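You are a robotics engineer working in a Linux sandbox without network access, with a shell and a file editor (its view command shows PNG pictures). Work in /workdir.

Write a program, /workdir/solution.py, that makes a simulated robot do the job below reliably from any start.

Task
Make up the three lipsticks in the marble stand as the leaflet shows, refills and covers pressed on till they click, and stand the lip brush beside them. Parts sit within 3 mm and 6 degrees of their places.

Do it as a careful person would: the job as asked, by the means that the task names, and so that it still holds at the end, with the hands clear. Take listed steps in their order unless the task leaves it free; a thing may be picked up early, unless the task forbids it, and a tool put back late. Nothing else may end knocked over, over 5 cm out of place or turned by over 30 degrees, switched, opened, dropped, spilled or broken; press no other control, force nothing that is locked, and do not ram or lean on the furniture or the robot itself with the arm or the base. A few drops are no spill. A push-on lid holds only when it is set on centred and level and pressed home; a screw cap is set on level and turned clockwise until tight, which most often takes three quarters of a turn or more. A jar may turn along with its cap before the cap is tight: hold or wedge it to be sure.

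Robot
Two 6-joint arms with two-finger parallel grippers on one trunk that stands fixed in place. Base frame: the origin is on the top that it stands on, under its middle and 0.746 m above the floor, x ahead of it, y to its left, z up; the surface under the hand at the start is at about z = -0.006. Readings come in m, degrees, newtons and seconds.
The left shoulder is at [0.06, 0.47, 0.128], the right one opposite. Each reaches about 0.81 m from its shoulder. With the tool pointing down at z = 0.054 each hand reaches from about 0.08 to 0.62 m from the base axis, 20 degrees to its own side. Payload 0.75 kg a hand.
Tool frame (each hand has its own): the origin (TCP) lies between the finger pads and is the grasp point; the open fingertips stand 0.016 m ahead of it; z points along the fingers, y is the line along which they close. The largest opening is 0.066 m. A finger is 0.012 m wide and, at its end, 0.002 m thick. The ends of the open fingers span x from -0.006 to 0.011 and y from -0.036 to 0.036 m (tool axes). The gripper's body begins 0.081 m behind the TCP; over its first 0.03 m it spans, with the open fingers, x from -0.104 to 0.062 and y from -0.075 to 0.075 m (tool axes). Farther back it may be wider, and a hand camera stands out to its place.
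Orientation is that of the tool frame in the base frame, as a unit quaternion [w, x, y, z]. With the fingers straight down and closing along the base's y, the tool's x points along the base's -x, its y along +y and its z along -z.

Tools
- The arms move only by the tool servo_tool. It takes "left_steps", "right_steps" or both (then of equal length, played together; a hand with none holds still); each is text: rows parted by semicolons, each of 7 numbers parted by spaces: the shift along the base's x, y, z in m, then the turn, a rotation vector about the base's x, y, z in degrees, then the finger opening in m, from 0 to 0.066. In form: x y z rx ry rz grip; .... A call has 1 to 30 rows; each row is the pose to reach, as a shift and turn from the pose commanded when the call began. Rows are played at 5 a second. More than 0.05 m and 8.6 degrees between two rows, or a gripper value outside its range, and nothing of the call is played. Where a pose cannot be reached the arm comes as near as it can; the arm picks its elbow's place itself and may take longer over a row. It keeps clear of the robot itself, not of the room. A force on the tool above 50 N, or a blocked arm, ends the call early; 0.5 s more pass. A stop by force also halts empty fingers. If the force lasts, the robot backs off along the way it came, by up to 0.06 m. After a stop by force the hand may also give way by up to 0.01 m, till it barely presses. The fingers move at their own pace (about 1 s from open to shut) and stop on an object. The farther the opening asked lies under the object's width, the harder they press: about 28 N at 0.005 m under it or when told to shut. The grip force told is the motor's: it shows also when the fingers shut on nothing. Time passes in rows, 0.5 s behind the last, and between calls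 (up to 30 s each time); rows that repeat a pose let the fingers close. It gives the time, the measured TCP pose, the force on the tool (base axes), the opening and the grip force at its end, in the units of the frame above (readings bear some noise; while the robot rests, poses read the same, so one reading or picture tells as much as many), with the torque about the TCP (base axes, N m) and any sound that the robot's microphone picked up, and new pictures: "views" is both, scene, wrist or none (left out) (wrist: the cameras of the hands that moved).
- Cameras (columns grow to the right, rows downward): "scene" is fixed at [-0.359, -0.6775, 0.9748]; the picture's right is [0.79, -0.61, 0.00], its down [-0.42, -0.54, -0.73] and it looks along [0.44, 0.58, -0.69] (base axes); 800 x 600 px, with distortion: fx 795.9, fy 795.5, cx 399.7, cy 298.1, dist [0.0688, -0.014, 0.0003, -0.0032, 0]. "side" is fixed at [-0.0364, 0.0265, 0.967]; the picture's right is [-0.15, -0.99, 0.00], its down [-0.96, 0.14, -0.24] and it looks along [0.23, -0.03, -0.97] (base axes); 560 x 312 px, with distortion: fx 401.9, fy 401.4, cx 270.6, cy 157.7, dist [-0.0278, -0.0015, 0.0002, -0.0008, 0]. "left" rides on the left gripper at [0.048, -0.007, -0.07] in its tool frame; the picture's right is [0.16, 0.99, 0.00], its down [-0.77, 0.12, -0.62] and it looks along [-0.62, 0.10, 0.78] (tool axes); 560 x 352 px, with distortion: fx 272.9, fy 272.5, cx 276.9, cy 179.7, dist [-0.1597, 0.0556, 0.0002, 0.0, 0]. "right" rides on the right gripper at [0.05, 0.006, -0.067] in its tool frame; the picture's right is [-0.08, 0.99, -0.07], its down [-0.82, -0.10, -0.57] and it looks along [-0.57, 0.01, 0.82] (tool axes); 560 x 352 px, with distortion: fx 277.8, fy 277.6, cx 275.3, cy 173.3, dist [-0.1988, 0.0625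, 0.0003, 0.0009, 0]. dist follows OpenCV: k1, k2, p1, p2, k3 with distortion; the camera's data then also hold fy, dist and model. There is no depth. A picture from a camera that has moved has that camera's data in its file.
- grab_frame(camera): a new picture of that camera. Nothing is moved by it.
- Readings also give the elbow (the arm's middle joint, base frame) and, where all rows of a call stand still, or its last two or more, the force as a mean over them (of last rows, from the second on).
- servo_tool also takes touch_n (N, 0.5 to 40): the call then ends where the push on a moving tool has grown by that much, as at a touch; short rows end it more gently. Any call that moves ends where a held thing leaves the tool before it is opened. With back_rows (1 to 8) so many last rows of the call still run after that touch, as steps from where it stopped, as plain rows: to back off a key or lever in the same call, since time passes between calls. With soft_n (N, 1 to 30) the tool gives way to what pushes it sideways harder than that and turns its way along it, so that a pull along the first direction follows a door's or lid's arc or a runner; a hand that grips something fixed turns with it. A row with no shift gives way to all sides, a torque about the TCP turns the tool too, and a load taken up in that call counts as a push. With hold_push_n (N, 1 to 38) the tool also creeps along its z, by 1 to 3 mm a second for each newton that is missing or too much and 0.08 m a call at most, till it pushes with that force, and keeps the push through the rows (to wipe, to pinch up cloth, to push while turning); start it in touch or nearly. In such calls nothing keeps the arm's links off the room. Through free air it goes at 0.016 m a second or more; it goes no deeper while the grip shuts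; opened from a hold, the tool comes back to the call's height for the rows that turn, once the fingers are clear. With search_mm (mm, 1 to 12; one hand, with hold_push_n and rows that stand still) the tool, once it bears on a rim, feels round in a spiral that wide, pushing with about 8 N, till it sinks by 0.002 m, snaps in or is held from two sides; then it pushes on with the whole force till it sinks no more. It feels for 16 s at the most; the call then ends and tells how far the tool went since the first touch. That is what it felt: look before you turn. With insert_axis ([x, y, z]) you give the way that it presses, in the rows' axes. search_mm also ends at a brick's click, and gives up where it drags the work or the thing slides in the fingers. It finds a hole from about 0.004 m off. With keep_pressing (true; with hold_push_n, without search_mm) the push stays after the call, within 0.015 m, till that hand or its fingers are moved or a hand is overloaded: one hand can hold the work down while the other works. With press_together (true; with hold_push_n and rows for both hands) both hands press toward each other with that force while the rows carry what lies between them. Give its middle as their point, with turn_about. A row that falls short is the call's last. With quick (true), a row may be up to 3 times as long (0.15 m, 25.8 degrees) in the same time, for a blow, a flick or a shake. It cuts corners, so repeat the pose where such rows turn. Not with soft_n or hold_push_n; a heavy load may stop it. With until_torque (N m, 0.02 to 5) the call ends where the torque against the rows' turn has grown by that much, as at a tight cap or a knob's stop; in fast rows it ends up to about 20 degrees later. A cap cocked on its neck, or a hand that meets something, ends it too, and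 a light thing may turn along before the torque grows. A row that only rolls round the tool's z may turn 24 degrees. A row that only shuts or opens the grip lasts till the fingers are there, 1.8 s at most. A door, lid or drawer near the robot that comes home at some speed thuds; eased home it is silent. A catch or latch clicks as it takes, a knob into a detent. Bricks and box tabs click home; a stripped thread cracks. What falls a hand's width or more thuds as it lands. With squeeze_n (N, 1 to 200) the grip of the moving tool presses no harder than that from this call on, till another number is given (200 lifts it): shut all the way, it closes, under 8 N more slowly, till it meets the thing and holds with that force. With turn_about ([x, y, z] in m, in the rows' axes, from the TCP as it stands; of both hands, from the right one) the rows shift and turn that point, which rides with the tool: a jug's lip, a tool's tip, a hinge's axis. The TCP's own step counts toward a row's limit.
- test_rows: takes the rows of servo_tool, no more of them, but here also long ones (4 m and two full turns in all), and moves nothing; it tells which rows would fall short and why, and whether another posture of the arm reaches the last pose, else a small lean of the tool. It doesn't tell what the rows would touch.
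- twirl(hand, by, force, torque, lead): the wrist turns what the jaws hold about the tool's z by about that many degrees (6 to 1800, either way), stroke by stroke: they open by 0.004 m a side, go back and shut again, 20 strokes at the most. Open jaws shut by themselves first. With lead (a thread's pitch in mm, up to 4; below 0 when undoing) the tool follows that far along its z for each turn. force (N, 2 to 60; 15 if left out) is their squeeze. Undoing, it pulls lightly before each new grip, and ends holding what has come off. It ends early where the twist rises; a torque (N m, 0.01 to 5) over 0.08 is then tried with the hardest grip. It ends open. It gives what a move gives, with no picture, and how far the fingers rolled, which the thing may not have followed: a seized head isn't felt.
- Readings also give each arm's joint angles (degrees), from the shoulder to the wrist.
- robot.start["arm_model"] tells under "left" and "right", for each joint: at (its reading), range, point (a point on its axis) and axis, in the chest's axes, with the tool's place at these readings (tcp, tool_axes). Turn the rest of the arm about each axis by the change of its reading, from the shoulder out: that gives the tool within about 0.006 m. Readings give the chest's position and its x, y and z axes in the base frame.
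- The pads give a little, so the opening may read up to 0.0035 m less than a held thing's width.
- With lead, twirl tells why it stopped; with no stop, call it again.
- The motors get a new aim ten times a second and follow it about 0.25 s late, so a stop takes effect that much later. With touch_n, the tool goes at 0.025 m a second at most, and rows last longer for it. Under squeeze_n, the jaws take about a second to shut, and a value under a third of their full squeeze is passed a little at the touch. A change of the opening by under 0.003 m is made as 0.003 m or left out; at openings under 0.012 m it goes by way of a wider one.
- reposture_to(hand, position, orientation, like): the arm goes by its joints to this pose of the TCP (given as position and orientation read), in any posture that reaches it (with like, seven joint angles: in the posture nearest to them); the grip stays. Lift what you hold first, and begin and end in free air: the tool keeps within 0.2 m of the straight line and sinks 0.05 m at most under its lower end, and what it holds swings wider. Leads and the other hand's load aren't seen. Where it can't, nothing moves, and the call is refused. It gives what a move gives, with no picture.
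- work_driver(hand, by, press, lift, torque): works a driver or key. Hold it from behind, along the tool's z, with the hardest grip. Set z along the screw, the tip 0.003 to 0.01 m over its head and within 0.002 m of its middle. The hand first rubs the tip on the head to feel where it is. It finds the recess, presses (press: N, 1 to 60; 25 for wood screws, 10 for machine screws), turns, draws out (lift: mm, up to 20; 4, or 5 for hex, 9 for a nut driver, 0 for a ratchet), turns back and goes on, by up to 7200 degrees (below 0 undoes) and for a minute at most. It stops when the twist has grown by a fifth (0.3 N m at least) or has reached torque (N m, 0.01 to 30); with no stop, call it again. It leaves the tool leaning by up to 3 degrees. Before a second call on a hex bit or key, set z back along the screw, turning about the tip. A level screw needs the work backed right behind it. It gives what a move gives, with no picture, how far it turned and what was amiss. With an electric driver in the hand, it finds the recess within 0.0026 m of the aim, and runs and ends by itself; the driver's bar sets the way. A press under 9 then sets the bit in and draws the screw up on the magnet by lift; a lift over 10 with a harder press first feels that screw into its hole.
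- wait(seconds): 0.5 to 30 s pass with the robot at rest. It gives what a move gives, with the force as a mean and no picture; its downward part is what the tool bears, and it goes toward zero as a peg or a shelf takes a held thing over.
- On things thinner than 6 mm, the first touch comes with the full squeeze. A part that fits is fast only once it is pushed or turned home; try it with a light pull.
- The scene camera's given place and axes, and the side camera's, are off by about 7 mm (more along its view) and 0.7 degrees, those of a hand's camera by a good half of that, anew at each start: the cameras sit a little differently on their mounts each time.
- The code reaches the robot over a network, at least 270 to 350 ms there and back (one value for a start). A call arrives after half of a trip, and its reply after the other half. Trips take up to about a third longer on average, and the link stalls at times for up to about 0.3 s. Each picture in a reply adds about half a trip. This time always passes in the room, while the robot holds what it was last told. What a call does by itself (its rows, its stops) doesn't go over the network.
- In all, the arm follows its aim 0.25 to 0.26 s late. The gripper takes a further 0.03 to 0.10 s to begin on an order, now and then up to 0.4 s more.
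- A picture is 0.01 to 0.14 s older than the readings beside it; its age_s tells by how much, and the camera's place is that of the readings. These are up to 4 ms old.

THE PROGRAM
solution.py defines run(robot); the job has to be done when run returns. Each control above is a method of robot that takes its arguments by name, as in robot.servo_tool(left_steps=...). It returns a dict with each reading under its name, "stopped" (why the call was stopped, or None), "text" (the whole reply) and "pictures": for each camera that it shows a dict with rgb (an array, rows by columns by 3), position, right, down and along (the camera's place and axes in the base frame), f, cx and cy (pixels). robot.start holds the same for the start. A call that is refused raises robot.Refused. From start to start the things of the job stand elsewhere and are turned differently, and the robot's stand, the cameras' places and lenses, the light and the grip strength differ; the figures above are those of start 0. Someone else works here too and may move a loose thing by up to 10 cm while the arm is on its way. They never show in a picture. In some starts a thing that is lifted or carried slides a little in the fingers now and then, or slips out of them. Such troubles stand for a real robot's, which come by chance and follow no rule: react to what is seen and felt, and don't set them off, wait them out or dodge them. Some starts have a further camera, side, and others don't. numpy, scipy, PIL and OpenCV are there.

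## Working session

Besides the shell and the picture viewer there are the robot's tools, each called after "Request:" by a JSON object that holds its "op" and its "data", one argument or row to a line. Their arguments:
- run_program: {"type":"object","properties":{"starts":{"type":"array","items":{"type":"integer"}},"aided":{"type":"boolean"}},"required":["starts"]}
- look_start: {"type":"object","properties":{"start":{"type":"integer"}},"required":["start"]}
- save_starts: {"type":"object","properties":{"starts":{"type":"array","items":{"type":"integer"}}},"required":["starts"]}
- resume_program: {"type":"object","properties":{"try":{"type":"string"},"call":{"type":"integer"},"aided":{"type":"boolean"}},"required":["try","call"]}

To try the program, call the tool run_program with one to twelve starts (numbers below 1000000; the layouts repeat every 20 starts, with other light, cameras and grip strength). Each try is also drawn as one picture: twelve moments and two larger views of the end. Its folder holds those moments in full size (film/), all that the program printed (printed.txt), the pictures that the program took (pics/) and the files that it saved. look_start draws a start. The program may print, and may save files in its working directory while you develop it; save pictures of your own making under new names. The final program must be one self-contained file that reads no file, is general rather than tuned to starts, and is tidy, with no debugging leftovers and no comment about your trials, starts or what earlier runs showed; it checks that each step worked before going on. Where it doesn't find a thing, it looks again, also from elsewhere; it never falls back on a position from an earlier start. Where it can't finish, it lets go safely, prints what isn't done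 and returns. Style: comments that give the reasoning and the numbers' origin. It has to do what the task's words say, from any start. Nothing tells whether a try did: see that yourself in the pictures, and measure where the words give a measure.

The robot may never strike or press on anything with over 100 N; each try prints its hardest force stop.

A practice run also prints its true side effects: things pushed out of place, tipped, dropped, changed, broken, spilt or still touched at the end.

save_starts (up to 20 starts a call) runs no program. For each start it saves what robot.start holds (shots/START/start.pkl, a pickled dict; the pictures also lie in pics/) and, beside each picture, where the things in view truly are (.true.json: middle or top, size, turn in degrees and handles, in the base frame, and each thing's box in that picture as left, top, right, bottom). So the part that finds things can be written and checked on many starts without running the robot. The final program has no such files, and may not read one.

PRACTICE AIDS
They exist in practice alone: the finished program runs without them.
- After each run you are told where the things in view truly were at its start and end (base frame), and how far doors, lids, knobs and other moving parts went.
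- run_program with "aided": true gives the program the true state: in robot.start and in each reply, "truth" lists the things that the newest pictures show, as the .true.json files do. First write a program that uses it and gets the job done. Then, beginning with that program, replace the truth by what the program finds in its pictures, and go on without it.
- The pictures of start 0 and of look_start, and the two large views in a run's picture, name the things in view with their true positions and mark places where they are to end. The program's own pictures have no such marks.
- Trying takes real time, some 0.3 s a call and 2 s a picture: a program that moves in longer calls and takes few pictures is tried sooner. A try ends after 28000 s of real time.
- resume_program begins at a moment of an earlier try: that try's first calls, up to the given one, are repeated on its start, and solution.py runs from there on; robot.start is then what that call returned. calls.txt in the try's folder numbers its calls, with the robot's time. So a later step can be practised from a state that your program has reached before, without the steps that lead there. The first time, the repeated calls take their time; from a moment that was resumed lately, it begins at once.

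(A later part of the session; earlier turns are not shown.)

```bash
cd /workdir; python3 -c "
import json,pickle,numpy as np
from scipy.spatial.transform import Rotation as Ro
for s in [0,20,3,23]:
    d=pickle.load(open(f'shots/{s}/start.pkl','rb'))
    T={}
    for c in d['pictures']:
        for t in json.load(open(f'shots/{s}/pics/000_{c}.true.json'))['things']:
            T[(t['name'],tuple(t['centre']))]=t
    print(s,[(k[0][-5:],k[1],T[k]['size'][2]) for k in sorted(T)][2:9])
for s in range(40):
    d=pickle.load(open(f'shots/{s}/start.pkl','rb'))
    o=f'{s} {len(d[\"pictures\"])} sc{d[\"pictures\"][\"scene\"][\"position\"].round(2)} f{d[\"pictures\"][\"scene\"][\"f\"]:.0f}'
    for h in ('left','right'):
        q=d[h+'_orientation']; R=Ro.from_quat(q[1:]+q[:1]).as_matrix(); p=d['pictures'][h]
        o+=f' {(R.T@(p[\"position\"]-d[h+\"_position\"])*1000).round().astype(int)} {(R.T@p[\"along\"]).round(2)} f{p[\"f\"]:.0f}'
    print(o)
"
```

```text
0 [('brush', (0.302, -0.077, 0.052), 0.109), (' case', (0.15, 0.177, 0.019), 0.04), (' case', (0.249, 0.149, 0.019), 0.04), (' case', (0.349, 0.148, 0.019), 0.04), ('cover', (0.134, -0.177, 0.012), 0.053), ('cover', (0.18, -0.123, 0.009), 0.053), ('cover', (0.265, -0.153, 0.012), 0.053)]
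20 [('brush', (0.302, -0.077, 0.052), 0.109), (' case', (0.15, 0.177, 0.019), 0.04), (' case', (0.249, 0.149, 0.019), 0.04), (' case', (0.349, 0.148, 0.019), 0.04), ('cover', (0.134, -0.177, 0.012), 0.053), ('cover', (0.18, -0.126, 0.009), 0.053), ('cover', (0.265, -0.153, 0.012), 0.053)]
3 [('brush', (0.37, -0.082, 0.055), 0.112), (' case', (0.319, 0.211, 0.021), 0.041), (' case', (0.367, 0.104, 0.007), 0.041), (' case', (0.367, 0.2, 0.021), 0.041), ('cover', (0.173, -0.136, 0.007), 0.055), ('cover', (0.18, -0.22, 0.013), 0.055), ('cover', (0.32, -0.198, 0.013), 0.055)]
23 [('brush', (0.37, -0.082, 0.055), 0.112), (' case', (0.319, 0.211, 0.021), 0.041), (' case', (0.367, 0.2, 0.021), 0.041), (' case', (0.369, 0.103, 0.007), 0.041), ('cover', (0.173, -0.136, 0.007), 0.055), ('cover', (0.18, -0.22, 0.013), 0.055), ('cover', (0.32, -0.198, 0.013), 0.055)]
0 4 sc[-0.36 -0.68  0.97] f796 [ 49  -7 -71] [-0.62  0.1   0.78] f273 [ 51   5 -67] [-0.57  0.01  0.82] f278
1 4 sc[-0.2   0.53  0.63] f820 [ 53  -3 -69] [-0.51  0.06  0.86] f278 [ 48  -2 -68] [-0.55 -0.07  0.83] f294
2 4 sc[-0.38  0.64  1.45] f804 [ 45  -9 -69] [-0.61 -0.01  0.79] f279 [ 50  -4 -72] [-0.62 -0.09  0.78] f292
3 4 sc[-0.19  0.42  0.76] f828 [ 47  -2 -70] [-0.51  0.08  0.86] f259 [ 47   7 -73] [-0.59  0.01  0.81] f270
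4 4 sc[-0.25  0.41  0.72] f796 [ 54  -1 -70] [-0.61  0.03  0.79] f316 [ 53   6 -72] [-0.61 -0.09  0.79] f326
5 4 sc[-0.3   0.44  0.58] f815 [ 50  -7 -67] [-0.6   0.05  0.8 ] f272 [ 53   5 -70] [-0.53 -0.02  0.85] f261
6 4 sc[-0.56 -0.57  0.89] f812 [ 47   3 -71] [-0.53 -0.03  0.85] f280 [ 53   2 -68] [-0.58 -0.07  0.81] f322
7 4 sc[-0.08 -0.38  0.76] f812 [ 50   1 -70] [-0.64  0.05  0.77] f306 [ 48  -2 -72] [-0.51 -0.06  0.86] f274
8 4 sc[-0.22 -0.5   0.83] f804 [ 57  -2 -73] [-0.5   0.08  0.86] f323 [ 52  -2 -72] [-0.55 -0.03  0.84] f309
9 4 sc[-0.23 -0.34  0.94] f644 [ 52  -1 -67] [-0.54  0.    0.84] f315 [ 53   5 -67] [-0.61 -0.08  0.79] f340
10 4 sc[-0.25 -0.46  0.56] f796 [ 47   1 -69] [-0.51  0.03  0.86] f284 [ 53  -1 -67] [-0.57 -0.09  0.82] f304
11 4 sc[-0.1   0.47  0.73] f714 [ 50   1 -72] [-0.59  0.04  0.8 ] f264 [ 50   0 -67] [-0.58 -0.07  0.81] f289
12 4 sc[-0.38 -0.44  0.57] f721 [ 47  -8 -72] [-0.56  0.01  0.83] f305 [ 47   8 -71] [-0.62  0.01  0.78] f320
13 4 sc[0.63 0.57 0.61] f766 [ 52  -4 -72] [-0.52  0.06  0.85] f284 [ 49  -1 -70] [-0.51 -0.04  0.86] f286
14 4 sc[-0.26 -0.4   0.75] f812 [ 54   2 -73] [-0.63  0.11  0.77] f292 [ 52   4 -71] [-0.6  -0.01  0.8 ] f276
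15 4 sc[-0.41 -0.51  1.04] f820 [ 45   1 -68] [-0.59 -0.03  0.81] f326 [ 51   0 -68] [-0.6  -0.06  0.8 ] f267
16 4 sc[-0.18  0.47  0.72] f836 [ 49  -6 -69] [-0.56  0.09  0.82] f296 [ 45   1 -68] [-0.64 -0.09  0.76] f243
17 4 sc[-0.37 -0.54  1.11] f796 [ 53  -7 -68] [-0.56 -0.02  0.83] f280 [ 55  -3 -70] [-0.57 -0.03  0.82] f316
18 4 sc[-0.21 -0.49  0.64] f736 [ 51   1 -71] [-0.53  0.06  0.85] f260 [ 50   8 -68] [-0.56 -0.1   0.83] f293
19 4 sc[-0.28 -0.42  0.68] f828 [ 57   2 -72] [-0.59  0.08  0.8 ] f320 [ 51  -2 -69] [-0.63  0.01  0.78] f285
20 4 sc[-0.52 -0.75  0.74] f796 [ 54   2 -71] [-0.61  0.08  0.79] f323 [ 51  -2 -72] [-0.61 -0.01  0.79] f300
21 4 sc[-0.21  0.51  0.64] f820 [ 53   0 -68] [-0.52  0.06  0.85] f270 [ 49   5 -73] [-0.62 -0.1   0.78] f303
22 4 sc[ 0.41 -0.73  0.56] f793 [ 50  -3 -68] [-0.6  -0.03  0.8 ] f334 [ 55   5 -70] [-0.6 -0.   0.8] f296
23 4 sc[-0.04 -0.44  0.79] f753 [ 53  -9 -72] [-0.61 -0.01  0.79] f320 [ 45   6 -67] [-0.58 -0.    0.82] f259
24 4 sc[-0.52  0.92  1.22] f796 [ 52  -9 -73] [-0.53 -0.01  0.85] f295 [ 53   9 -69] [-0.61 -0.01  0.79] f283
25 4 sc[-0.14 -0.48  0.74] f812 [ 54  -8 -69] [-0.59  0.05  0.8 ] f303 [ 46   5 -68] [-0.6   0.02  0.8 ] f290
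26 4 sc[-0.32 -0.44  0.65] f796 [ 46  -8 -71] [-0.53 -0.04  0.85] f311 [ 53   4 -68] [-0.51 -0.02  0.86] f301
27 4 sc[-0.07 -0.43  0.72] f804 [ 46  -6 -70] [-0.56  0.05  0.83] f285 [ 47   2 -71] [-0.61 -0.01  0.79] f288
28 4 sc[-0.39 -0.59  0.68] f804 [ 48  -8 -70] [-0.5   0.09  0.86] f283 [ 51   4 -68] [-0.55 -0.05  0.83] f266
29 4 sc[-0.22 -0.35  0.9 ] f617 [ 48  -9 -69] [-0.64 -0.01  0.76] f344 [ 48  -2 -71] [-0.54 -0.01  0.84] f339
30 4 sc[-0.31 -0.87  1.3 ] f796 [ 51  -6 -68] [-0.52  0.01  0.85] f294 [ 51  -1 -69] [-0.51 -0.02  0.86] f278
31 4 sc[ 0.05 -0.5   0.79] f804 [ 50   0 -69] [-0.53  0.01  0.85] f273 [ 53   2 -72] [-0.5  -0.07  0.86] f306
32 4 sc[-0.33 -0.39  0.67] f694 [ 49  -8 -73] [-0.64  0.07  0.76] f285 [ 50   8 -68] [-0.54 -0.1   0.83] f304
33 4 sc[-0.14 -0.38  0.73] f796 [ 55   3 -70] [-0.51  0.1   0.85] f313 [ 50   7 -71] [-0.51 -0.05  0.86] f327
34 4 sc[-0.38 -0.5   0.58] f796 [ 49  -1 -68] [-0.56 -0.04  0.83] f303 [ 47   7 -71] [-0.52  0.01  0.85] f328
35 4 sc[-0.22 -0.52  0.64] f812 [ 50  -7 -72] [-0.52  0.05  0.85] f317 [ 48   5 -73] [-0.59 -0.09  0.8 ] f303
36 4 sc[-0.15 -0.54  0.73] f804 [ 46  -2 -69] [-0.56 -0.02  0.83] f324 [ 51  -2 -68] [-0.52  0.02  0.85] f317
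37 4 sc[-0.57 -0.57  0.85] f828 [ 53  -7 -68] [-0.51  0.02  0.86] f280 [ 51   8 -68] [-0.58 -0.02  0.82] f315
38 4 sc[-0.17 -0.49  0.67] f820 [ 47   1 -68] [-0.64  0.03  0.77] f341 [ 49  -1 -73] [-0.53  0.02  0.85] f300
39 4 sc[-0.5   0.7   0.83] f804 [ 50  -7 -73] [-0.57 -0.02  0.82] f260 [ 52   2 -68] [-0.55  0.02  0.84] f286
```

```bash
mkdir -p /workdir/dev; cd /workdir; cat > dev/u.py <<'EOF'
import json,pickle,numpy as np,cv2
from scipy.spatial.transform import Rotation as Ro
def load(s):
    d=pickle.load(open(f'/workdir/shots/{s}/start.pkl','rb'))
    T={}
    for c in d['pictures']:
        for t in json.load(open(f'/workdir/shots/{s}/pics/000_{c}.true.json'))['things']:
            T[(t['name'],tuple(t['centre']))]=t
    return d,list(T.values())
def proj(p,X):
    R=np.array([p['right'],p['down'],p['along']]); Y=(np.asarray(X)-p['position'])@R.T
    x=Y[...,0]/Y[...,2]; y=Y[...,1]/Y[...,2]; r2=x*x+y*y; k1,k2,p1,p2,k3=p['dist']
    g=1+k1*r2+k2*r2*r2
    xd=x*g+2*p1*x*y+p2*(r2+2*x*x); yd=y*g+p1*(r2+2*y*y)+2*p2*x*y
    return np.stack([p['f']*xd+p['cx'],p['fy']*yd+p['cy']],-1)
def save(n,im): cv2.imwrite(f'/workdir/v/{n}.png',np.ascontiguousarray(im[...,::-1]) if im.ndim==3 else im)
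def grid(ims,n):
    h=max(i.shape[0] for i in ims); w=max(i.shape[1] for i in ims); r=-(-len(ims)//n)
    o=np.zeros((r*h,n*w,3),np.uint8)
    for k,i in enumerate(ims): o[k//n*h:k//n*h+i.shape[0],k%n*w:k%n*w+i.shape[1]]=i if i.ndim==3 else i[...,None]
    return o
EOF
cat > dev/t1.py <<'EOF'
from u import *
ims=[]
for s in [9,29,2,23,25,31,33,36,37]:
    d,T=load(s); L=[t for t in T if 'leaflet' in t['name']][0]
    a=np.radians(L['yaw']); ex=np.array([np.cos(a),np.sin(a),0]); ey=np.array([-np.sin(a),np.cos(a),0])
    o=np.array(L['centre']); o[2]=L['foot_top_z'][0]; o=o-ey*0.0965
    up=ey*np.cos(np.radians(58))+np.array([0,0,np.sin(np.radians(58))])
    U,V=np.meshgrid(np.linspace(-.24,.24,600),np.linspace(.34,-.02,450))
    p=d['pictures']['scene']; uv=proj(p,o+U[...,None]*ex+V[...,None]*up).astype(np.float32)
    im=cv2.remap(p['rgb'],uv[...,0],uv[...,1],cv2.INTER_CUBIC); cv2.putText(im,str(s),(5,20),0,.7,(255,255,0),2); ims.append(im)
save('a',grid(ims,3))
EOF
cd dev; python3 t1.py
```

```text
(no output)
```

View /workdir/v/a.png

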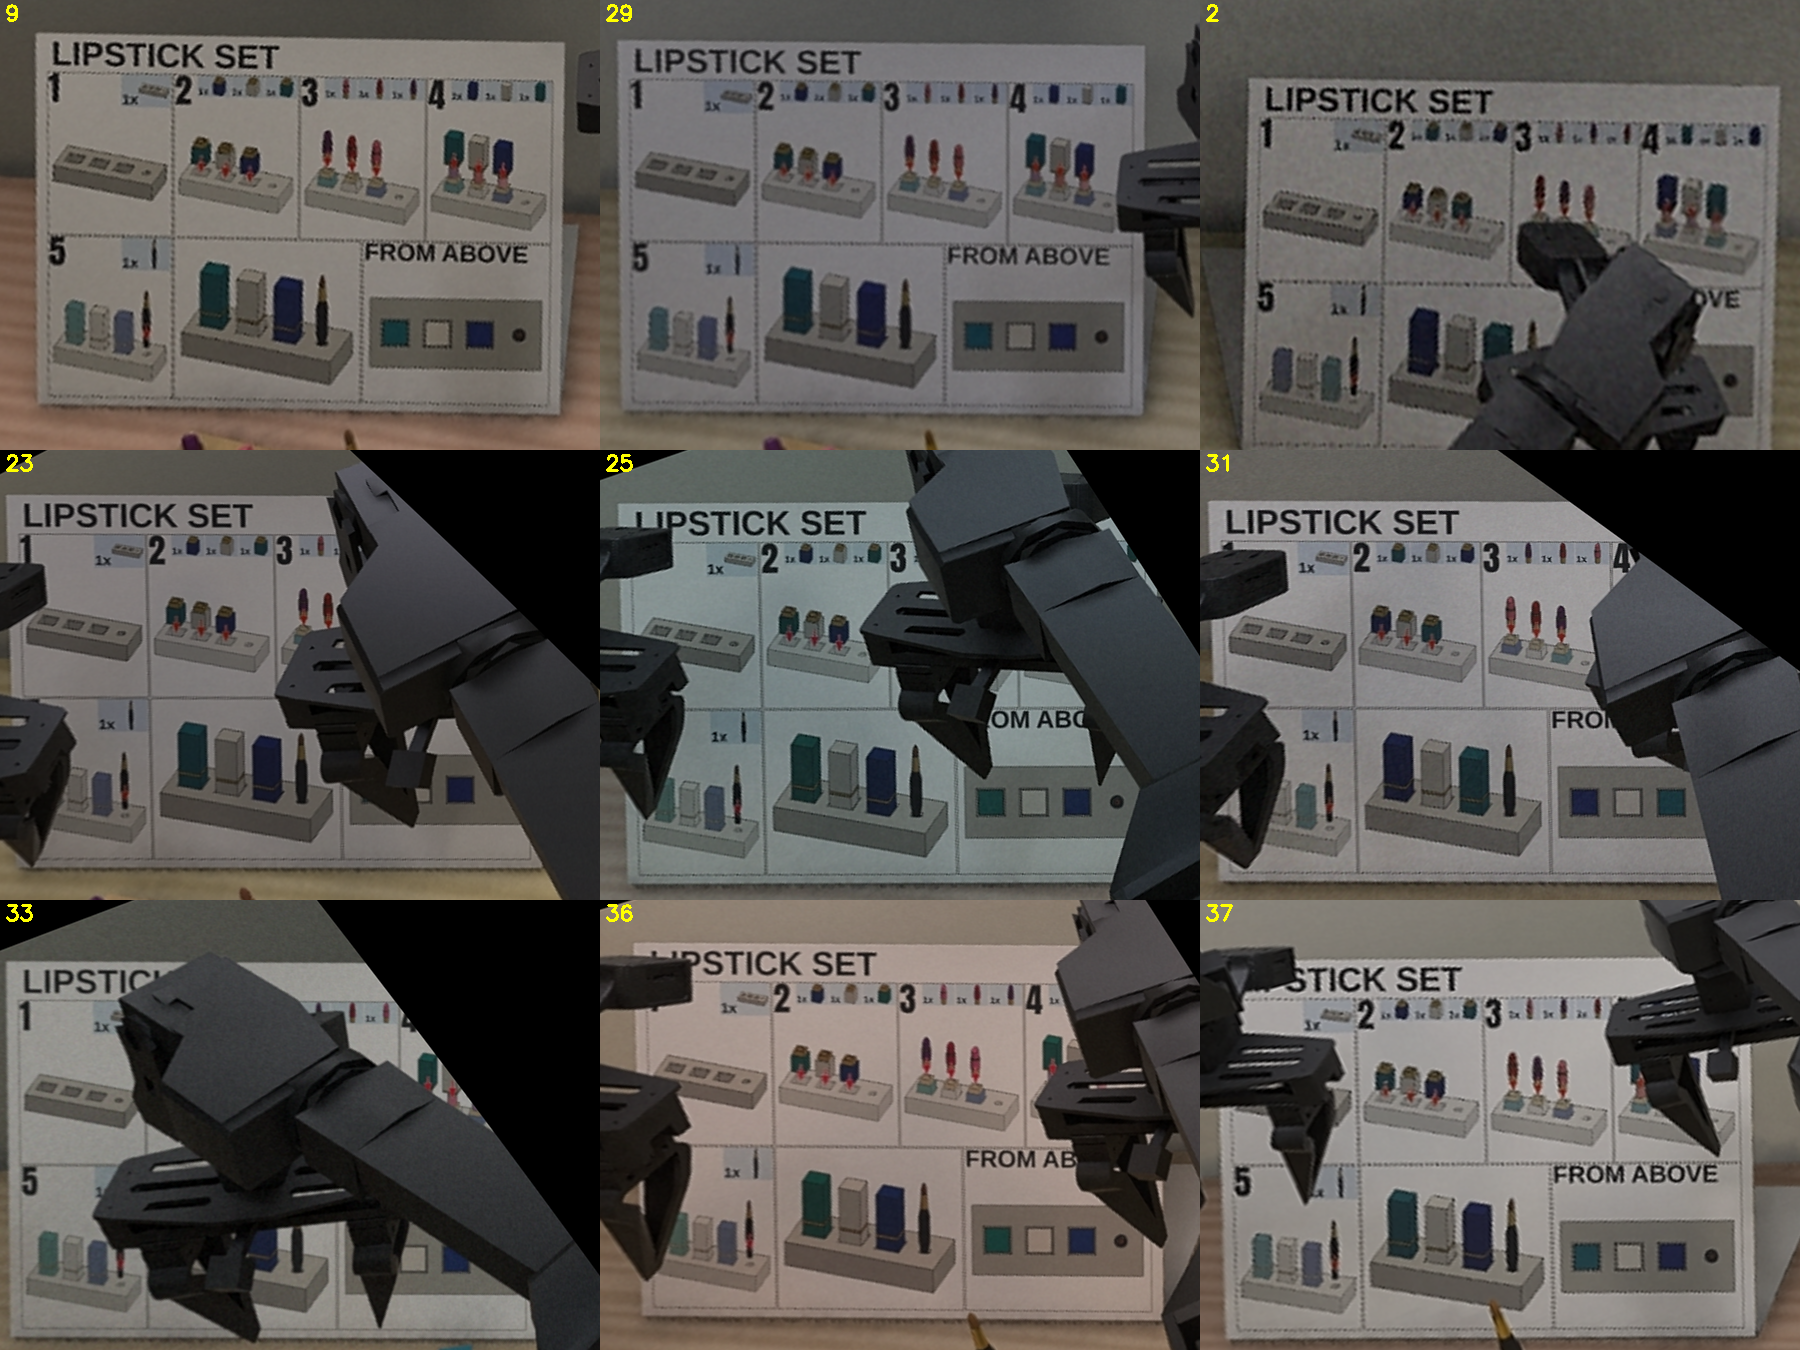

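```bash
cd /workdir; cat > dev/base0.py <<'EOF'
import numpy as np, pickle, time
from scipy.spatial.transform import Rotation as Ro
SH={'left':np.array([.06,.47,.128]),'right':np.array([.06,-.47,.128])}
L1=np.hypot(.05955,.3); A1=np.arctan2(.05955,.3); L2=.3; L3=.1997
def rx(a): c,s=np.cos(a),np.sin(a); return np.array([[1,0,0],[0,c,-s],[0,s,c]])
def ry(a): c,s=np.cos(a),np.sin(a); return np.array([[c,0,s],[0,1,0],[-s,0,c]])
def rz(a): c,s=np.cos(a),np.sin(a); return np.array([[c,-s,0],[s,c,0],[0,0,1]])
def fk(h,q):
    R=rz(q[0])@ry(q[1]); p=SH[h]+R@[.05955,0,.3]
    R=R@ry(q[2]); p=p+R@[0,0,L2]
    R=R@rz(q[3])@ry(q[4])@rz(q[5]); return p+R[:,2]*L3,R
def ik(h,p,R):
    w=p-R[:,2]*L3-SH[h]; a=np.arctan2(w[1],w[0]); r=np.hypot(w[0],w[1]); d=np.linalg.norm(w)
    if d>L1+L2-1e-4: return None
    e=np.arccos((d*d-L1*L1-L2*L2)/(2*L1*L2))
    s=np.arctan2(r,w[2])-np.arctan2(L2*np.sin(e),L1+L2*np.cos(e))
    M=(rz(a)@ry(s+e)).T@R
    return np.array([a,s-A1,e+A1,np.arctan2(M[1,2],M[0,2]),np.arccos(M[2,2]),np.arctan2(M[2,1],-M[2,0])])
def down(yaw,tilt=0,side=0):
    # yaw: direction in which the camera looks; tilt>0: camera side up
    return rz(np.radians(yaw))@ry(np.radians(180+tilt))@rx(np.radians(side))
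class Bot:
    def __init__(s,robot):
        s.r=robot; s.last=robot.start; s.log=[]; s.cmd={h:s.pose(h) for h in SH}; s.grip={h:min(.066,robot.start[h+'_finger_gap']) for h in SH}
        s.rec(robot.start,'start')
    def rec(s,r,tag):
        s.last=r; d=dict(r); d['cmd']=dict(s.cmd); d['tag']=tag; d['wall']=time.time(); s.log.append(d); return r
    def pose(s,h):
        q=list(s.last[h+'_orientation']); return np.array(s.last[h+'_position']),Ro.from_quat(q[1:]+q[:1]).as_matrix()
    def play(s,h,poses,tag='',views=None,**kw):
        for i in range(0,len(poses),30):
            p0,R0=s.cmd[h]; part=poses[i:i+30]
            rows=';'.join(' '.join('%.5f'%v for v in [*(p-p0),*Ro.from_matrix(R@R0.T).as_rotvec(degrees=True),s.grip[h]]) for p,R in part)
            k=dict(kw); k[h+'_steps']=rows
            if views and i+30>=len(poses): k['views']=views
            r=s.r.servo_tool(**k); s.cmd[h]=part[-1]; s.rec(r,tag)
            if r['stopped']: print('STOP',tag,r['stopped']); break
        return r
    def lin(s,h,p,R=None,step=.03,hold=1,**kw):
        p0,R0=s.cmd[h]; R=R0 if R is None else R; p=np.array(p,float); v=Ro.from_matrix(R@R0.T).as_rotvec()
        n=max(1,int(np.ceil(max(np.linalg.norm(p-p0)/step,np.linalg.norm(v)/.13))))
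        return s.play(h,[(p0+(p-p0)*t,Ro.from_rotvec(v*t).as_matrix()@R0) for t in list(np.arange(1,n+1)/n)+[1]*hold],**kw)
    def go(s,h,p,R,hold=1,**kw):
        p=np.array(p,float); p0,R0=s.cmd[h]; q0=ik(h,p0,R0); q1=ik(h,p,R)
        if q1 is None or abs(q1[5])>3.0 or q1[4]>2.15: print('unreachable',h,p); return None
        n=1
        while True:
            P=[(p0+(p-p0)*t,fk(h,q0+(q1-q0)*t)[1]) for t in np.arange(n+1)/n]
            if all(np.linalg.norm(a[0]-b[0])<.04 and Ro.from_matrix(a[1]@b[1].T).magnitude()<.14 for a,b in zip(P,P[1:])): break
            n+=1
        return s.play(h,P[1:]+[P[-1]]*hold,**kw)
    def save(s): pickle.dump(s.log,open('log.pkl','wb'))
def things(r,name): 
    T=r['truth']; T=T['things'] if isinstance(T,dict) else T
    return [t for t in T if name in t['name']]
EOF
cat > dev/e1.py <<'EOF'
def run(robot):
    b=Bot(robot)
    try:
        st=things(robot.start,'marble')[0]; c=np.array(st['centre']); c[2]=st['foot_top_z'][1]
        rng=np.random.default_rng(1)
        park={'left':([.25,.4,.25],down(-20)),'right':([.25,-.4,.25],down(20))}
        for h in SH: b.go(h,*park[h],tag='park')
        b.rec(robot.grab_frame(camera='scene'),'scene'); print(b.last['text'], list(b.last))
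        for h,y0 in (('left',-70),('right',70)):
            n=0
            while n<22:
                R=down(y0+rng.uniform(-150,150),rng.uniform(-15,45),rng.uniform(-15,15))
                al=R@[-.57,0,.82]; cam=c+[*rng.uniform(-.02,.02,2),0]-R@[-.38,0,.92]*rng.uniform(.18,.3)
                p=cam-R@[.05,0,-.07]
                pts=p+np.array([[x,y,z] for x in(-.104,0,.062) for y in(-.075,0,.075) for z in(-.08,-.13,-.2)]+[[0,0,0]])@R.T
                q=ik(h,p,R)
                if pts[:,2].min()<.135 or pts[:,0].min()<.05 or pts[:,0].max()>.42 or q is None or abs(q[5])>2.9 or q[4]>2.1 or q[4]<.4: continue
                r=b.go(h,p,R,views='wrist',tag='look '+h); n+=1
            print(r['text'])
            b.go(h,*park[h],tag='park')
    finally: b.save()
EOF
cat dev/base0.py dev/e1.py > solution.py; cd dev; python3 -c "
from base0 import *
from u import *
d,T=load(0)
for h in SH:
    q=d[h+'_orientation']; R=Ro.from_quat(q[1:]+q[:1]).as_matrix()
    print(np.degrees(ik(h,np.array(d[h+'_position']),R)).round(2), d['arm_model'][h]['at'])
print(down(0).round(2), down(0,30).round(2))
"
```

```text
[-5.393e+01  2.591e+01  5.629e+01  8.000e-02  9.888e+01 -5.346e+01] [53.9, 25.89, 0.0, 56.3, 0.0, 98.91, 53.47]
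[38.64 -1.04 86.86  0.14 95.09 38.53] [38.63, -1.01, 0.0, 86.84, 0.15, 95.08, 38.46]
[[-1.  0.  0.]
 [ 0.  1.  0.]
 [-0.  0. -1.]] [[-0.87  0.   -0.5 ]
 [ 0.    1.    0.  ]
 [ 0.5   0.   -0.87]]
```

Request:
{"op": "run_program", "data": {
  "starts": [5],
  "aided": true
}}

```text
start 5: the program ran to its end; ended at 200 s after 53 calls; force stops 0; side effects: none; picture: runs/003_start5/film.png
truly, at the start (base frame, m): marble lipstick stand middle [0.226, 0.013, 0.006], turned -18.0 degrees; lipstick case middle [0.35, 0.219, 0.016], turned 30.0 degrees; lipstick case middle [0.178, 0.195, 0.016], turned 72.0 degrees; lipstick case middle [0.188, 0.118, 0.01], turned 96.0 degrees; lip brush middle [0.349, -0.084, 0.046], turned -19.0 degrees; lipstick refill middle [0.355, -0.001, 0.021], turned 33.0 degrees; lipstick cover middle [0.379, -0.184, 0.009], turned 2.0 degrees; lipstick refill middle [0.352, -0.042, 0.021], turned 62.0 degrees; lipstick cover middle [0.173, -0.174, 0.009], turned 171.0 degrees; lipstick refill middle [0.358, 0.04, 0.021], turned 30.0 degrees; lipstick cover middle [0.283, -0.194, 0.009], turned -114.0 degrees; refill rack middle [0.353, -0.022, 0.001], turned -94.0 degrees; case board middle [0.263, 0.19, -0.005], turned -85.0 degrees; lipstick leaflet middle [0.547, -0.04, 0.124], turned -88.0 degrees; cover board middle [0.277, -0.176, -0.005], turned -93.0 degrees
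truly, at the end (base frame, m): marble lipstick stand middle [0.226, 0.013, 0.006], turned -18.0 degrees; lipstick case middle [0.35, 0.219, 0.016], turned 30.0 degrees; lipstick case middle [0.178, 0.195, 0.016], turned 72.0 degrees; lipstick case middle [0.188, 0.118, 0.01], turned 96.0 degrees; lip brush middle [0.349, -0.084, 0.046], turned -19.0 degrees; lipstick refill middle [0.355, -0.001, 0.021], turned 33.0 degrees; lipstick cover middle [0.379, -0.184, 0.009], turned 2.0 degrees; lipstick refill middle [0.352, -0.042, 0.021], turned 62.0 degrees; lipstick cover middle [0.173, -0.174, 0.009], turned 171.0 degrees; lipstick refill middle [0.358, 0.04, 0.021], turned 30.0 degrees; lipstick cover middle [0.283, -0.194, 0.009], turned -114.0 degrees; case board middle [0.263, 0.19, -0.005], turned -85.0 degrees; cover board middle [0.277, -0.176, -0.005], turned -93.0 degrees
taken ['stopped', 'text', 'taken', 'truth', 'pictures']
t: 97.6
left_position: [0.2617, 0.0079, 0.2292]
left_orientation: [-0.034, 0.981, 0.184, 0.042]
left_force: [-4.3, 7.3, -3.5]
left_moment: [-0.08, -0.1, -0.02]
left_finger_gap: 0.066
left_gripper_force: 0.1
left_joint angles: [68.6, 38.0, 0.0, 32.6, -6.0, 112.3, -92.4]
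left_elbow: [0.145, 0.2541, 0.3282]
right_position: [0.2524, -0.3998, 0.2528]
right_orientation: [0.004, -0.172, 0.985, 0.004]
right_force: [2.1, 0.4, 1.0]
right_moment: [-0.03, -0.1, -0.02]
right_finger_gap: 0.066
right_gripper_force: 0.1
right_joint angles: [19.7, -29.4, 0.0, 112.9, 0.4, 96.0, -0.2]
right_elbow: [-0.0299, -0.5021, 0.419]
left joints allow a turn about the tool's z of: [80.0, -260.0]
chest position: [-0.0001, 0.0001, 0.1279]
chest axes: [[1.0, 0.0, 0.0], [0.0, 1.0, 0.0], [0.0, 0.0, 1.0]]
t: 195.9
left_position: [0.2513, 0.4012, 0.2558]
left_orientation: [0.0, 0.174, 0.985, -0.008]
left_force: [3.1, 0.0, 0.9]
left_moment: [0.02, -0.06, 0.01]
left_finger_gap: 0.066
left_gripper_force: 0.0
left_joint angles: [18.9, -29.3, 0.0, 112.3, 0.9, 96.9, -1.1]
left_elbow: [-0.03, 0.501, 0.4191]
right_position: [0.23, -0.024, 0.1432]
right_orientation: [-0.105, 0.62, 0.76, 0.162]
right_force: [2.1, 4.6, 0.0]
right_moment: [0.03, 0.06, -0.04]
right_finger_gap: 0.066
right_gripper_force: 0.0
right_joint angles: [66.5, 11.1, 0.0, 95.0, 8.0, 52.8, 141.3]
right_elbow: [0.106, -0.364, 0.4112]
right joints allow a turn about the tool's z of: [30.0, -310.0]
chest position: [-0.0001, 0.0001, 0.1279]
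chest axes: [[1.0, 0.0, 0.0], [0.0, 1.0, 0.0], [0.0, 0.0, 1.0]]
```

```bash
cd /workdir; ls runs/003_start5 runs/003_start5/pics | head -30; head -5 runs/003_start5/calls.txt | cut -c1-300; cd dev; cat > t2.py <<'EOF'
from u import *
from base0 import *
L=pickle.load(open('../runs/003_start5/log.pkl','rb'))
print(L[-1]['wall']-L[0]['wall'])
ims=[]
for d in L:
    if d['tag'].startswith('look'):
        h=d['tag'].split()[1]
        q=d[h+'_orientation']; R=Ro.from_quat(q[1:]+q[:1]).as_matrix(); p=np.array(d[h+'_position'])
        pc,Rc=d['cmd'][h]
        if len(ims)%2==0: print(h[0],d['t'],((p-pc)*1000).round(1),np.degrees(ik(h,p,R)-ik(h,pc,Rc)).round(1),d[h+'_force'])
        if h in d['pictures']: ims.append(d['pictures'][h]['rgb'])
save('a',grid(ims[0:6]+ims[22:28],3))
EOF
python3 t2.py
```

```text
runs/003_start5:
calls.txt
film
film.png
log.pkl
pics
printed.txt
solution.py

runs/003_start5/pics:
000_left.json
000_left.png
000_right.json
000_right.png
000_scene.json
000_scene.png
000_side.json
000_side.png
003_scene.json
003_scene.png
004_left.json
004_left.png
005_left.json
005_left.png
007_left.json
007_left.png
008_left.json
008_left.png
010_left.json
010_left.png
1 2.7 s servo_tool
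2 4.7 s servo_tool
3 5.0 s grab_frame
4 8.2 s servo_tool
5 10.6 s servo_tool
123.69640779495239
l 8.2 [ 0.4  3.  -0.2] [-0.3 -0.6  0.8  1.1 -0.3 -0.1] [-2.0, 4.9, -1.4]
l 15.4 [ 0.3 -0.7 -1.5] [ 0.5  0.5 -0.4 -1.   0.5  0.2] [2.2, -5.4, 1.0]
l 21.0 [0.6 1.4 1.4] [-0.4  0.2 -0.7  1.2  1.  -0.4] [-1.5, 6.1, -2.7]
l 26.8 [-0.6  1.4 -3.5] [-0.5  0.4 -0.3  1.6  0.6 -1.4] [3.1, -4.7, -0.1]
l 35.5 [-1.1  0.7  1.9] [-0.1  1.7 -3.3  0.1  3.9 -0.6] [-3.3, 5.8, -2.1]
l 46.3 [ 0.1 -0.2 -0.1] [-0.5  1.3 -2.6  1.2  1.9 -0.5] [-3.2, 8.5, -3.9]
l 61.4 [-0.1  2.1  1.5] [-0.4  0.5 -1.   1.1  1.8  0.1] [-0.9, 6.7, -1.8]
l 62.6 [-0.5  2.1  1.3] [-0.4  0.6 -1.1  1.   1.9 -0. ] [-0.8, 7.4, -1.9]
l 73.0 [ 0.5  1.6 -5.5] [ 0.2  2.  -2.4 -0.2  3.7 -0.2] [3.7, -6.4, 0.2]
l 82.6 [ 0.6 -1.  -6.9] [-0.5  1.8 -1.6  1.5  2.1 -1. ] [1.6, -6.3, 1.0]
l 88.9 [ 0.4 -0.3 -4.3] [-0.3  0.9 -0.5  0.7  0.7 -0.3] [0.9, -5.9, 1.4]
l 96.1 [-0.8 -0.2 -8. ] [ 0.2  2.7 -2.9 -0.6  3.5  0.2] [2.9, -5.9, 0.0]
r 105.8 [-1.8 -4.8 -1.6] [-0.5 -0.6  1.1  1.1  0.1 -0.3] [-1.7, -5.3, -1.9]
r 112.2 [  2.7   0.9 -12.6] [ 0.2  1.8 -0.7 -1.2  0.4  0.5] [2.7, 8.6, 1.3]
r 123.6 [  1.3   1.3 -12.7] [-0.   1.3  0.3 -0.2 -0.4 -0.4] [1.7, 7.5, 0.5]
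r 133.3 [  0.5  -0.4 -11.2] [-0.6  2.1 -1.3  1.3  1.8 -0.6] [2.4, 8.0, 1.1]
r 142.7 [0.8 0.7 2.7] [-0.2 -0.6  0.3  0.4 -0.8  0.3] [-0.2, -0.1, 0.7]
r 150.2 [ 0.7 -2.9 -1.8] [-0.2 -0.8  1.7  0.1 -1.1 -0.1] [-1.7, -4.8, -1.0]
r 154.2 [  2.1   0.2 -10.5] [ 0.2  0.9  0.4 -1.1 -0.2  0.2] [2.4, 7.0, 1.9]
r 164.7 [  0.3  -2.7 -10.8] [ 0.1  0.6  1.  -0.7 -0.3  0.3] [-0.3, -1.4, -1.5]
r 175.9 [ 0.5 -2.4 -3.4] [ 0.4  0.3 -0.4 -1.7  0.8  1.2] [-1.1, -2.8, -1.3]
r 187.0 [ 0.4 -1.6 -1.5] [ 0.3  1.4 -2.5 -1.1  2.6  0.2] [-3.4, -6.7, -4.0]
r 192.3 [ 0.5 -1.  -1.7] [-0.  -0.5  1.3 -0.3 -0.6  0.2] [-2.5, -8.3, -3.7]
```

View /workdir/v/a.png

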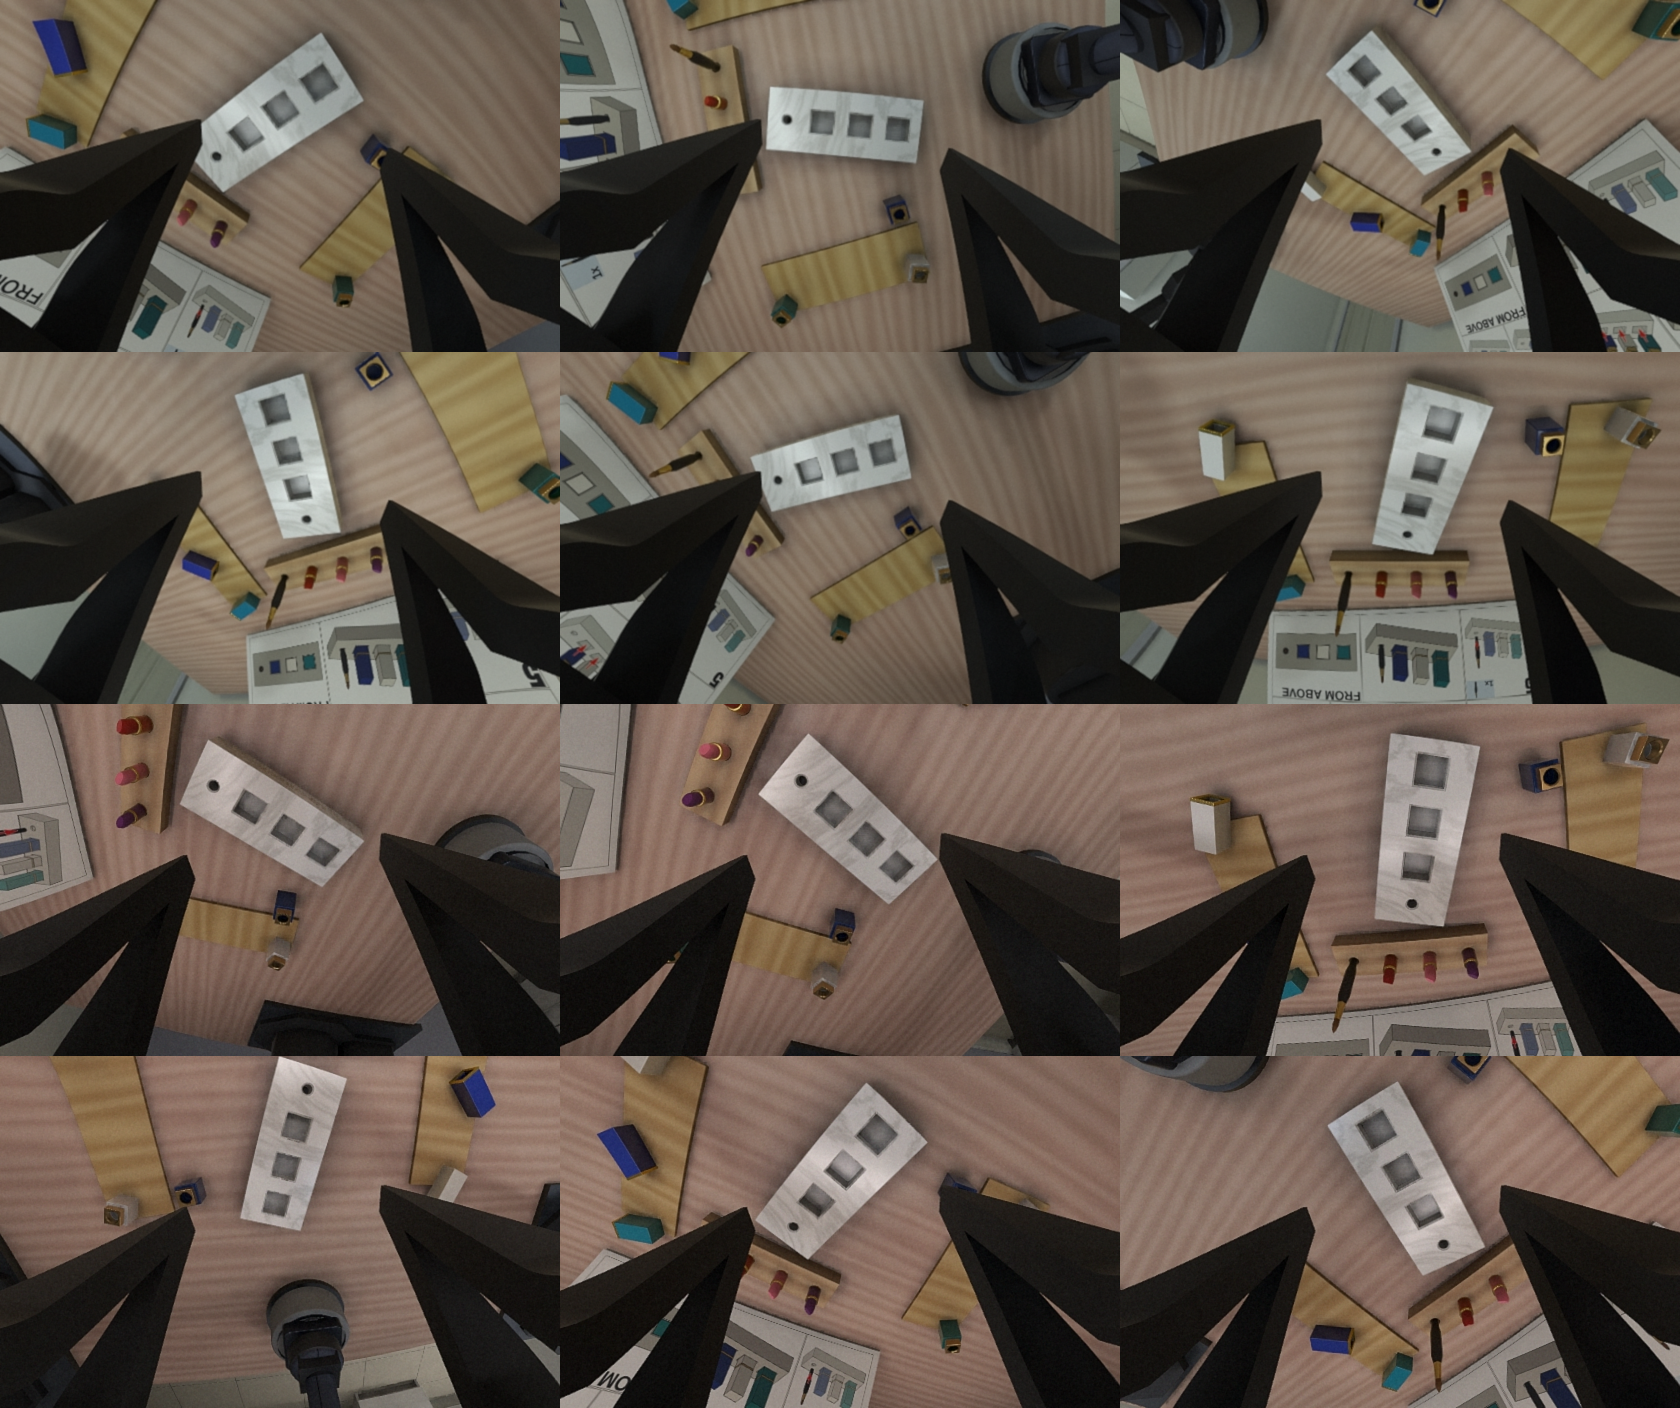

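```bash
cd /workdir/dev; cat > t3.py <<'EOF'
from u import *
from base0 import *
from scipy.optimize import least_squares
from scipy.ndimage import map_coordinates
L=pickle.load(open('../runs/003_start5/log.pkl','rb'))
st=things(L[0],'marble')[0]; c=np.array(st['centre']); c[2]=0.020; Rs=rz(np.radians(st['yaw']))
a,b=.161/2,.0662/2
C=np.array([[a,b,0],[-a,b,0],[-a,-b,0],[a,-b,0]])@Rs.T+c
def moved(p,x):
    R=Ro.from_rotvec(x[3:]).as_matrix(); q=dict(p); q['position']=p['position']+x[:3]
    for k in('right','down','along'): q[k]=R@p[k]
    return q
t=np.linspace(.04,.96,40)[:,None]
X=np.concatenate([C[i]*(1-t)+C[(i+1)%4]*t for i in range(4)]); Nn=np.concatenate([np.tile(np.cross(C[(i+1)%4]-C[i],[0,0,1]),(40,1)) for i in range(4)]); Tn=np.cross([0,0,1],Nn)
ims=[];out=[];tops=[]
for d in L:
    if not d['tag'].startswith('look') or not d['pictures']: continue
    h=d['tag'].split()[1]; p=d['pictures'][h]; im=p['rgb'].astype(np.float32); g=cv2.GaussianBlur(im[...,2],(0,0),.8)
    x=np.zeros(6)
    for r in (30,20,10,5,3,3):
        q=moved(p,x); uv=proj(q,X); tt=proj(q,X+Tn*.001)-uv; n=np.stack([tt[:,1],-tt[:,0]],1); n/=np.linalg.norm(n,axis=1)[:,None]
        n*=np.sign(((proj(q,X+Nn*.001)-uv)*n).sum(1))[:,None]
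        s=np.arange(-r-1,r+1.01,.25); P=uv[:,None]+n[:,None]*s[:,None]; v=map_coordinates(g,[P[...,1],P[...,0]],order=3,mode='nearest')
        e=v[:,:-4]-v[:,4:]; k=e.argmax(1); m=uv+n*s[2:-2][k][:,None]; ok=(v[np.arange(len(k)),np.minimum(k+10,len(s)-1)]>45)&(e.max(1)>8)
        f=lambda x:np.r_[((proj(moved(p,x),X)-m)*n).sum(1)[ok],x[:3]*r*20*(r>5),x[3:]*r*(r>5)]
        x=least_squares(f,x,loss='cauchy',f_scale=r/8,x_scale=.01).x
    q=moved(p,x); d['true']=q; out.append(d)
    R=Ro.from_rotvec(x[3:]).as_matrix(); tcp=np.array(d[h+'_position']); e=q['position']+R@(tcp-p['position'])-tcp
    qq=d[h+'_orientation']; Rt=Ro.from_quat(qq[1:]+qq[:1]).as_matrix(); J=ik(h,tcp,Rt); A=rz(J[0])
    print(h[0],'tcp err',(e@A*1000).round(1),'rot',np.degrees(x[3:]@A).round(1),'res %.2f'%np.median(abs(f(x))),np.degrees(J).round())
    v=p['rgb'].copy()
    for u in proj(p,X): cv2.circle(v,tuple(int(round(z)) for z in u),1,(255,0,0),-1)
    for u in proj(q,X): cv2.circle(v,tuple(int(round(z)) for z in u),0,(0,255,0),-1)
    ims.append(v)
    U,V=np.meshgrid(np.arange(-900,901)/1e4,np.arange(-400,401)/1e4); uv=proj(q,np.stack([U,V,0*U],-1)@Rs.T+c).astype(np.float32)
    tops.append(cv2.remap(im,uv[...,0],uv[...,1],cv2.INTER_CUBIC))
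pickle.dump(out,open('/tmp/e1.pkl','wb'))
T=np.median(tops,0); np.save('/tmp/top.npy',T)
save('a',np.concatenate([grid(ims[0:3]+ims[22:25],3),cv2.resize(np.clip(T,0,255).astype(np.uint8),(1680,747))]))
EOF
python3 t3.py
```

```text
l tcp err [ 0.2 -1.9  0.1] rot [ 0.3  0.4 -0.3] res 0.01 [-70.  20.  73.  -8.  85. -98.]
l tcp err [-4.6 -3.3  1. ] rot [ 0.6 -0.8 -0.2] res 0.01 [ -60.    8.   85.  -21.   70. -125.]
l tcp err [0.9 0.1 1.3] rot [-0.6 -0.2 -0.4] res 0.01 [-65.   3.  92.  -5.  78.   0.]
l tcp err [0.1 0.8 0.6] rot [-0.6 -0.5 -0.3] res 0.00 [-65.  10.  83. -10.  83. -22.]
l tcp err [-2.8 -2.5 -0.6] rot [ 0.3 -0.2 -0.5] res 0.01 [ -72.   19.   65.   -6.   89. -121.]
l tcp err [-0.9 -0.1  0.2] rot [-0.4 -0.2 -0.3] res 0.01 [-80.  24.  69.   5.  88. -68.]
l tcp err [-1.7  0.1  0.6] rot [-0.  -0.4 -0.1] res 0.01 [-61.  12.  95. -22.  61. -94.]
l tcp err [-0.5 -1.1  0.4] rot [-0.4  0.1 -0.3] res 0.00 [-80.  21.  74.   8.  86. -71.]
l tcp err [ 0.9 -2.6  0.2] rot [-0.6  0.5 -0.5] res 0.00 [-63.  28.  59.  -6.  91. 124.]
l tcp err [-3.2 -3.   0.7] rot [ 0.6 -0.5  0. ] res 0.01 [ -60.   -3.  101.  -18.   56. -128.]
l tcp err [-2.9 -2.6  0.7] rot [ 0.3 -0.2 -0.6] res 0.01 [ -66.   41.   33.  -10.  104. -137.]
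l tcp err [ 0.1 -3.1  0.4] rot [-0.6  0.1 -0.4] res 0.00 [-67.  19.  67.   7.  89.  97.]
l tcp err [-0.8 -3.5 -0.9] rot [ 0.1  0.7 -0.4] res 0.00 [ -79.   27.   61.   10.   89. -158.]
l tcp err [ 0.7 -2.6 -0. ] rot [-0.7  0.4 -0.5] res 0.00 [-65.  34.  48.  -1. 102. 117.]
l tcp err [-0.5 -2.1  0.5] rot [-0.7  0.1 -0.3] res 0.00 [-67.  18.  84.  -0.  68. 118.]
l tcp err [ 0.2 -3.  -0.8] rot [-0.5 -0.1 -0.4] res 0.00 [-76.  41.  37.  15. 113.  65.]
l tcp err [-0.2 -2.1  0.1] rot [-0.1  0.7 -0.2] res 0.01 [ -77.   14.   83.    3.   69. -149.]
l tcp err [0.1 0.2 0.5] rot [-0.6 -0.1 -0.4] res 0.01 [-73.  20.  72.   2.  90. -39.]
l tcp err [-0.7 -0.9  0.3] rot [-0.1  0.2 -0.2] res 0.00 [-79.  14.  83.   7.  74. -84.]
l tcp err [ 0.1 -2.1  0.4] rot [-0.8 -0.  -0.4] res 0.00 [-65.  28.  60.  -1.  94.  96.]
l tcp err [ 0.4 -2.4 -0.3] rot [-0.8  0.2 -0.3] res 0.00 [-72.  27.  60.  10.  93. 100.]
l tcp err [ 0.3 -1.9 -0.4] rot [-0.9  0.1 -0.5] res 0.00 [-69.  38.  33.   6. 112.  92.]
r tcp err [ 7.8  9.6 -4.6] rot [ 0.6 -2.6 -2.7] res 0.00 [ 73.  18.  77.  -5.  83. -41.]
r tcp err [ 5.4 10.  -5.9] rot [-0.  -2.5 -2.3] res 0.00 [ 71.  41.  39.  -7. 110. -55.]
r tcp err [ 5.  -1.6 -5.2] rot [ 0.6 -1.  -2.7] res 0.02 [71. 33. 56.  7. 96. 74.]
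r tcp err [ 0.   8.2 -5. ] rot [ 1.1 -2.6 -2.1] res 0.01 [  76.   49.   17.  -13.  118. -116.]
r tcp err [ 6.9 -1.3 -4.8] rot [ 0.4 -1.8 -2.4] res 0.02 [ 76.  41.  40.  -2. 108.  44.]
r tcp err [ 2.8 -1.1 -5.2] rot [ 0.9 -0.2 -2.7] res 0.00 [ 69.  35.  52.   9.  93. 108.]
r tcp err [ 2.5 11.2 -4.4] rot [ 1.2 -2.3 -2.6] res 0.01 [ 71.  25.  71.  -3.  81. -96.]
r tcp err [ 4.2 -0.7 -4.7] rot [ 0.9 -0.8 -2.8] res 0.00 [66. 18. 69. 15. 85. 82.]
r tcp err [ 9.3  3.6 -4.9] rot [ 0.3 -2.1 -2.6] res 0.01 [73. 22. 68. -1. 91. 11.]
r tcp err [ 3.  -1.  -4.7] rot [ 1.1 -0.4 -2.7] res 0.01 [ 68.  24.  64.  11.  84. 108.]
r tcp err [ 9.   3.1 -5.3] rot [-0.3 -2.2 -2.8] res 0.04 [73. 33. 57. -3. 93. 24.]
r tcp err [ 5.7 -2.3 -4.7] rot [ 0.4 -1.8 -2.5] res 0.03 [ 76.  46.  32.  -2. 111.  55.]
r tcp err [ 7.4  0.2 -4.7] rot [ 0.6 -0.9 -2.9] res 0.01 [70. 21. 66. 11. 89. 62.]
r tcp err [ 1.2 11.  -3.5] rot [ 1.6 -2.4 -2.7] res 0.01 [  65.   25.   69.    3.   79. -101.]
r tcp err [ 7.8  0.8 -4.5] rot [ 0.3 -0.9 -3. ] res 0.01 [67. 25. 68. 10. 83. 54.]
r tcp err [ 2.2 11.8 -1.8] rot [ 1.5 -1.5 -3. ] res 0.01 [ 55.  11.  86.  11.  74. -97.]
r tcp err [ 3.8  3.7 -4.9] rot [ 0.3  0.4 -2.9] res 0.01 [ 58.  10.  86.  26.  73. 102.]
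r tcp err [ 9.   8.4 -3.9] rot [ 0.6 -2.5 -2.7] res 0.00 [ 73.  16.  77.  -3.  83. -29.]
r tcp err [ 0.2  0.7 -4.8] rot [ 1.5  0.  -2.6] res 0.00 [ 63.  35.  41.  14.  97. 143.]
r tcp err [ 2.1  4.8 -4.6] rot [ 0.9 -0.2 -2.7] res 0.00 [ 63.   3.  93.  18.  61. 129.]
r tcp err [ 5.5 -0.2 -6. ] rot [ 0.1 -0.8 -2.6] res 0.01 [ 68.  44.  30.  10. 115.  61.]
r tcp err [ 0.6  0.8 -4.7] rot [ 1.8 -0.9 -2.6] res 0.01 [ 66.  11.  95.   8.  53. 141.]
```

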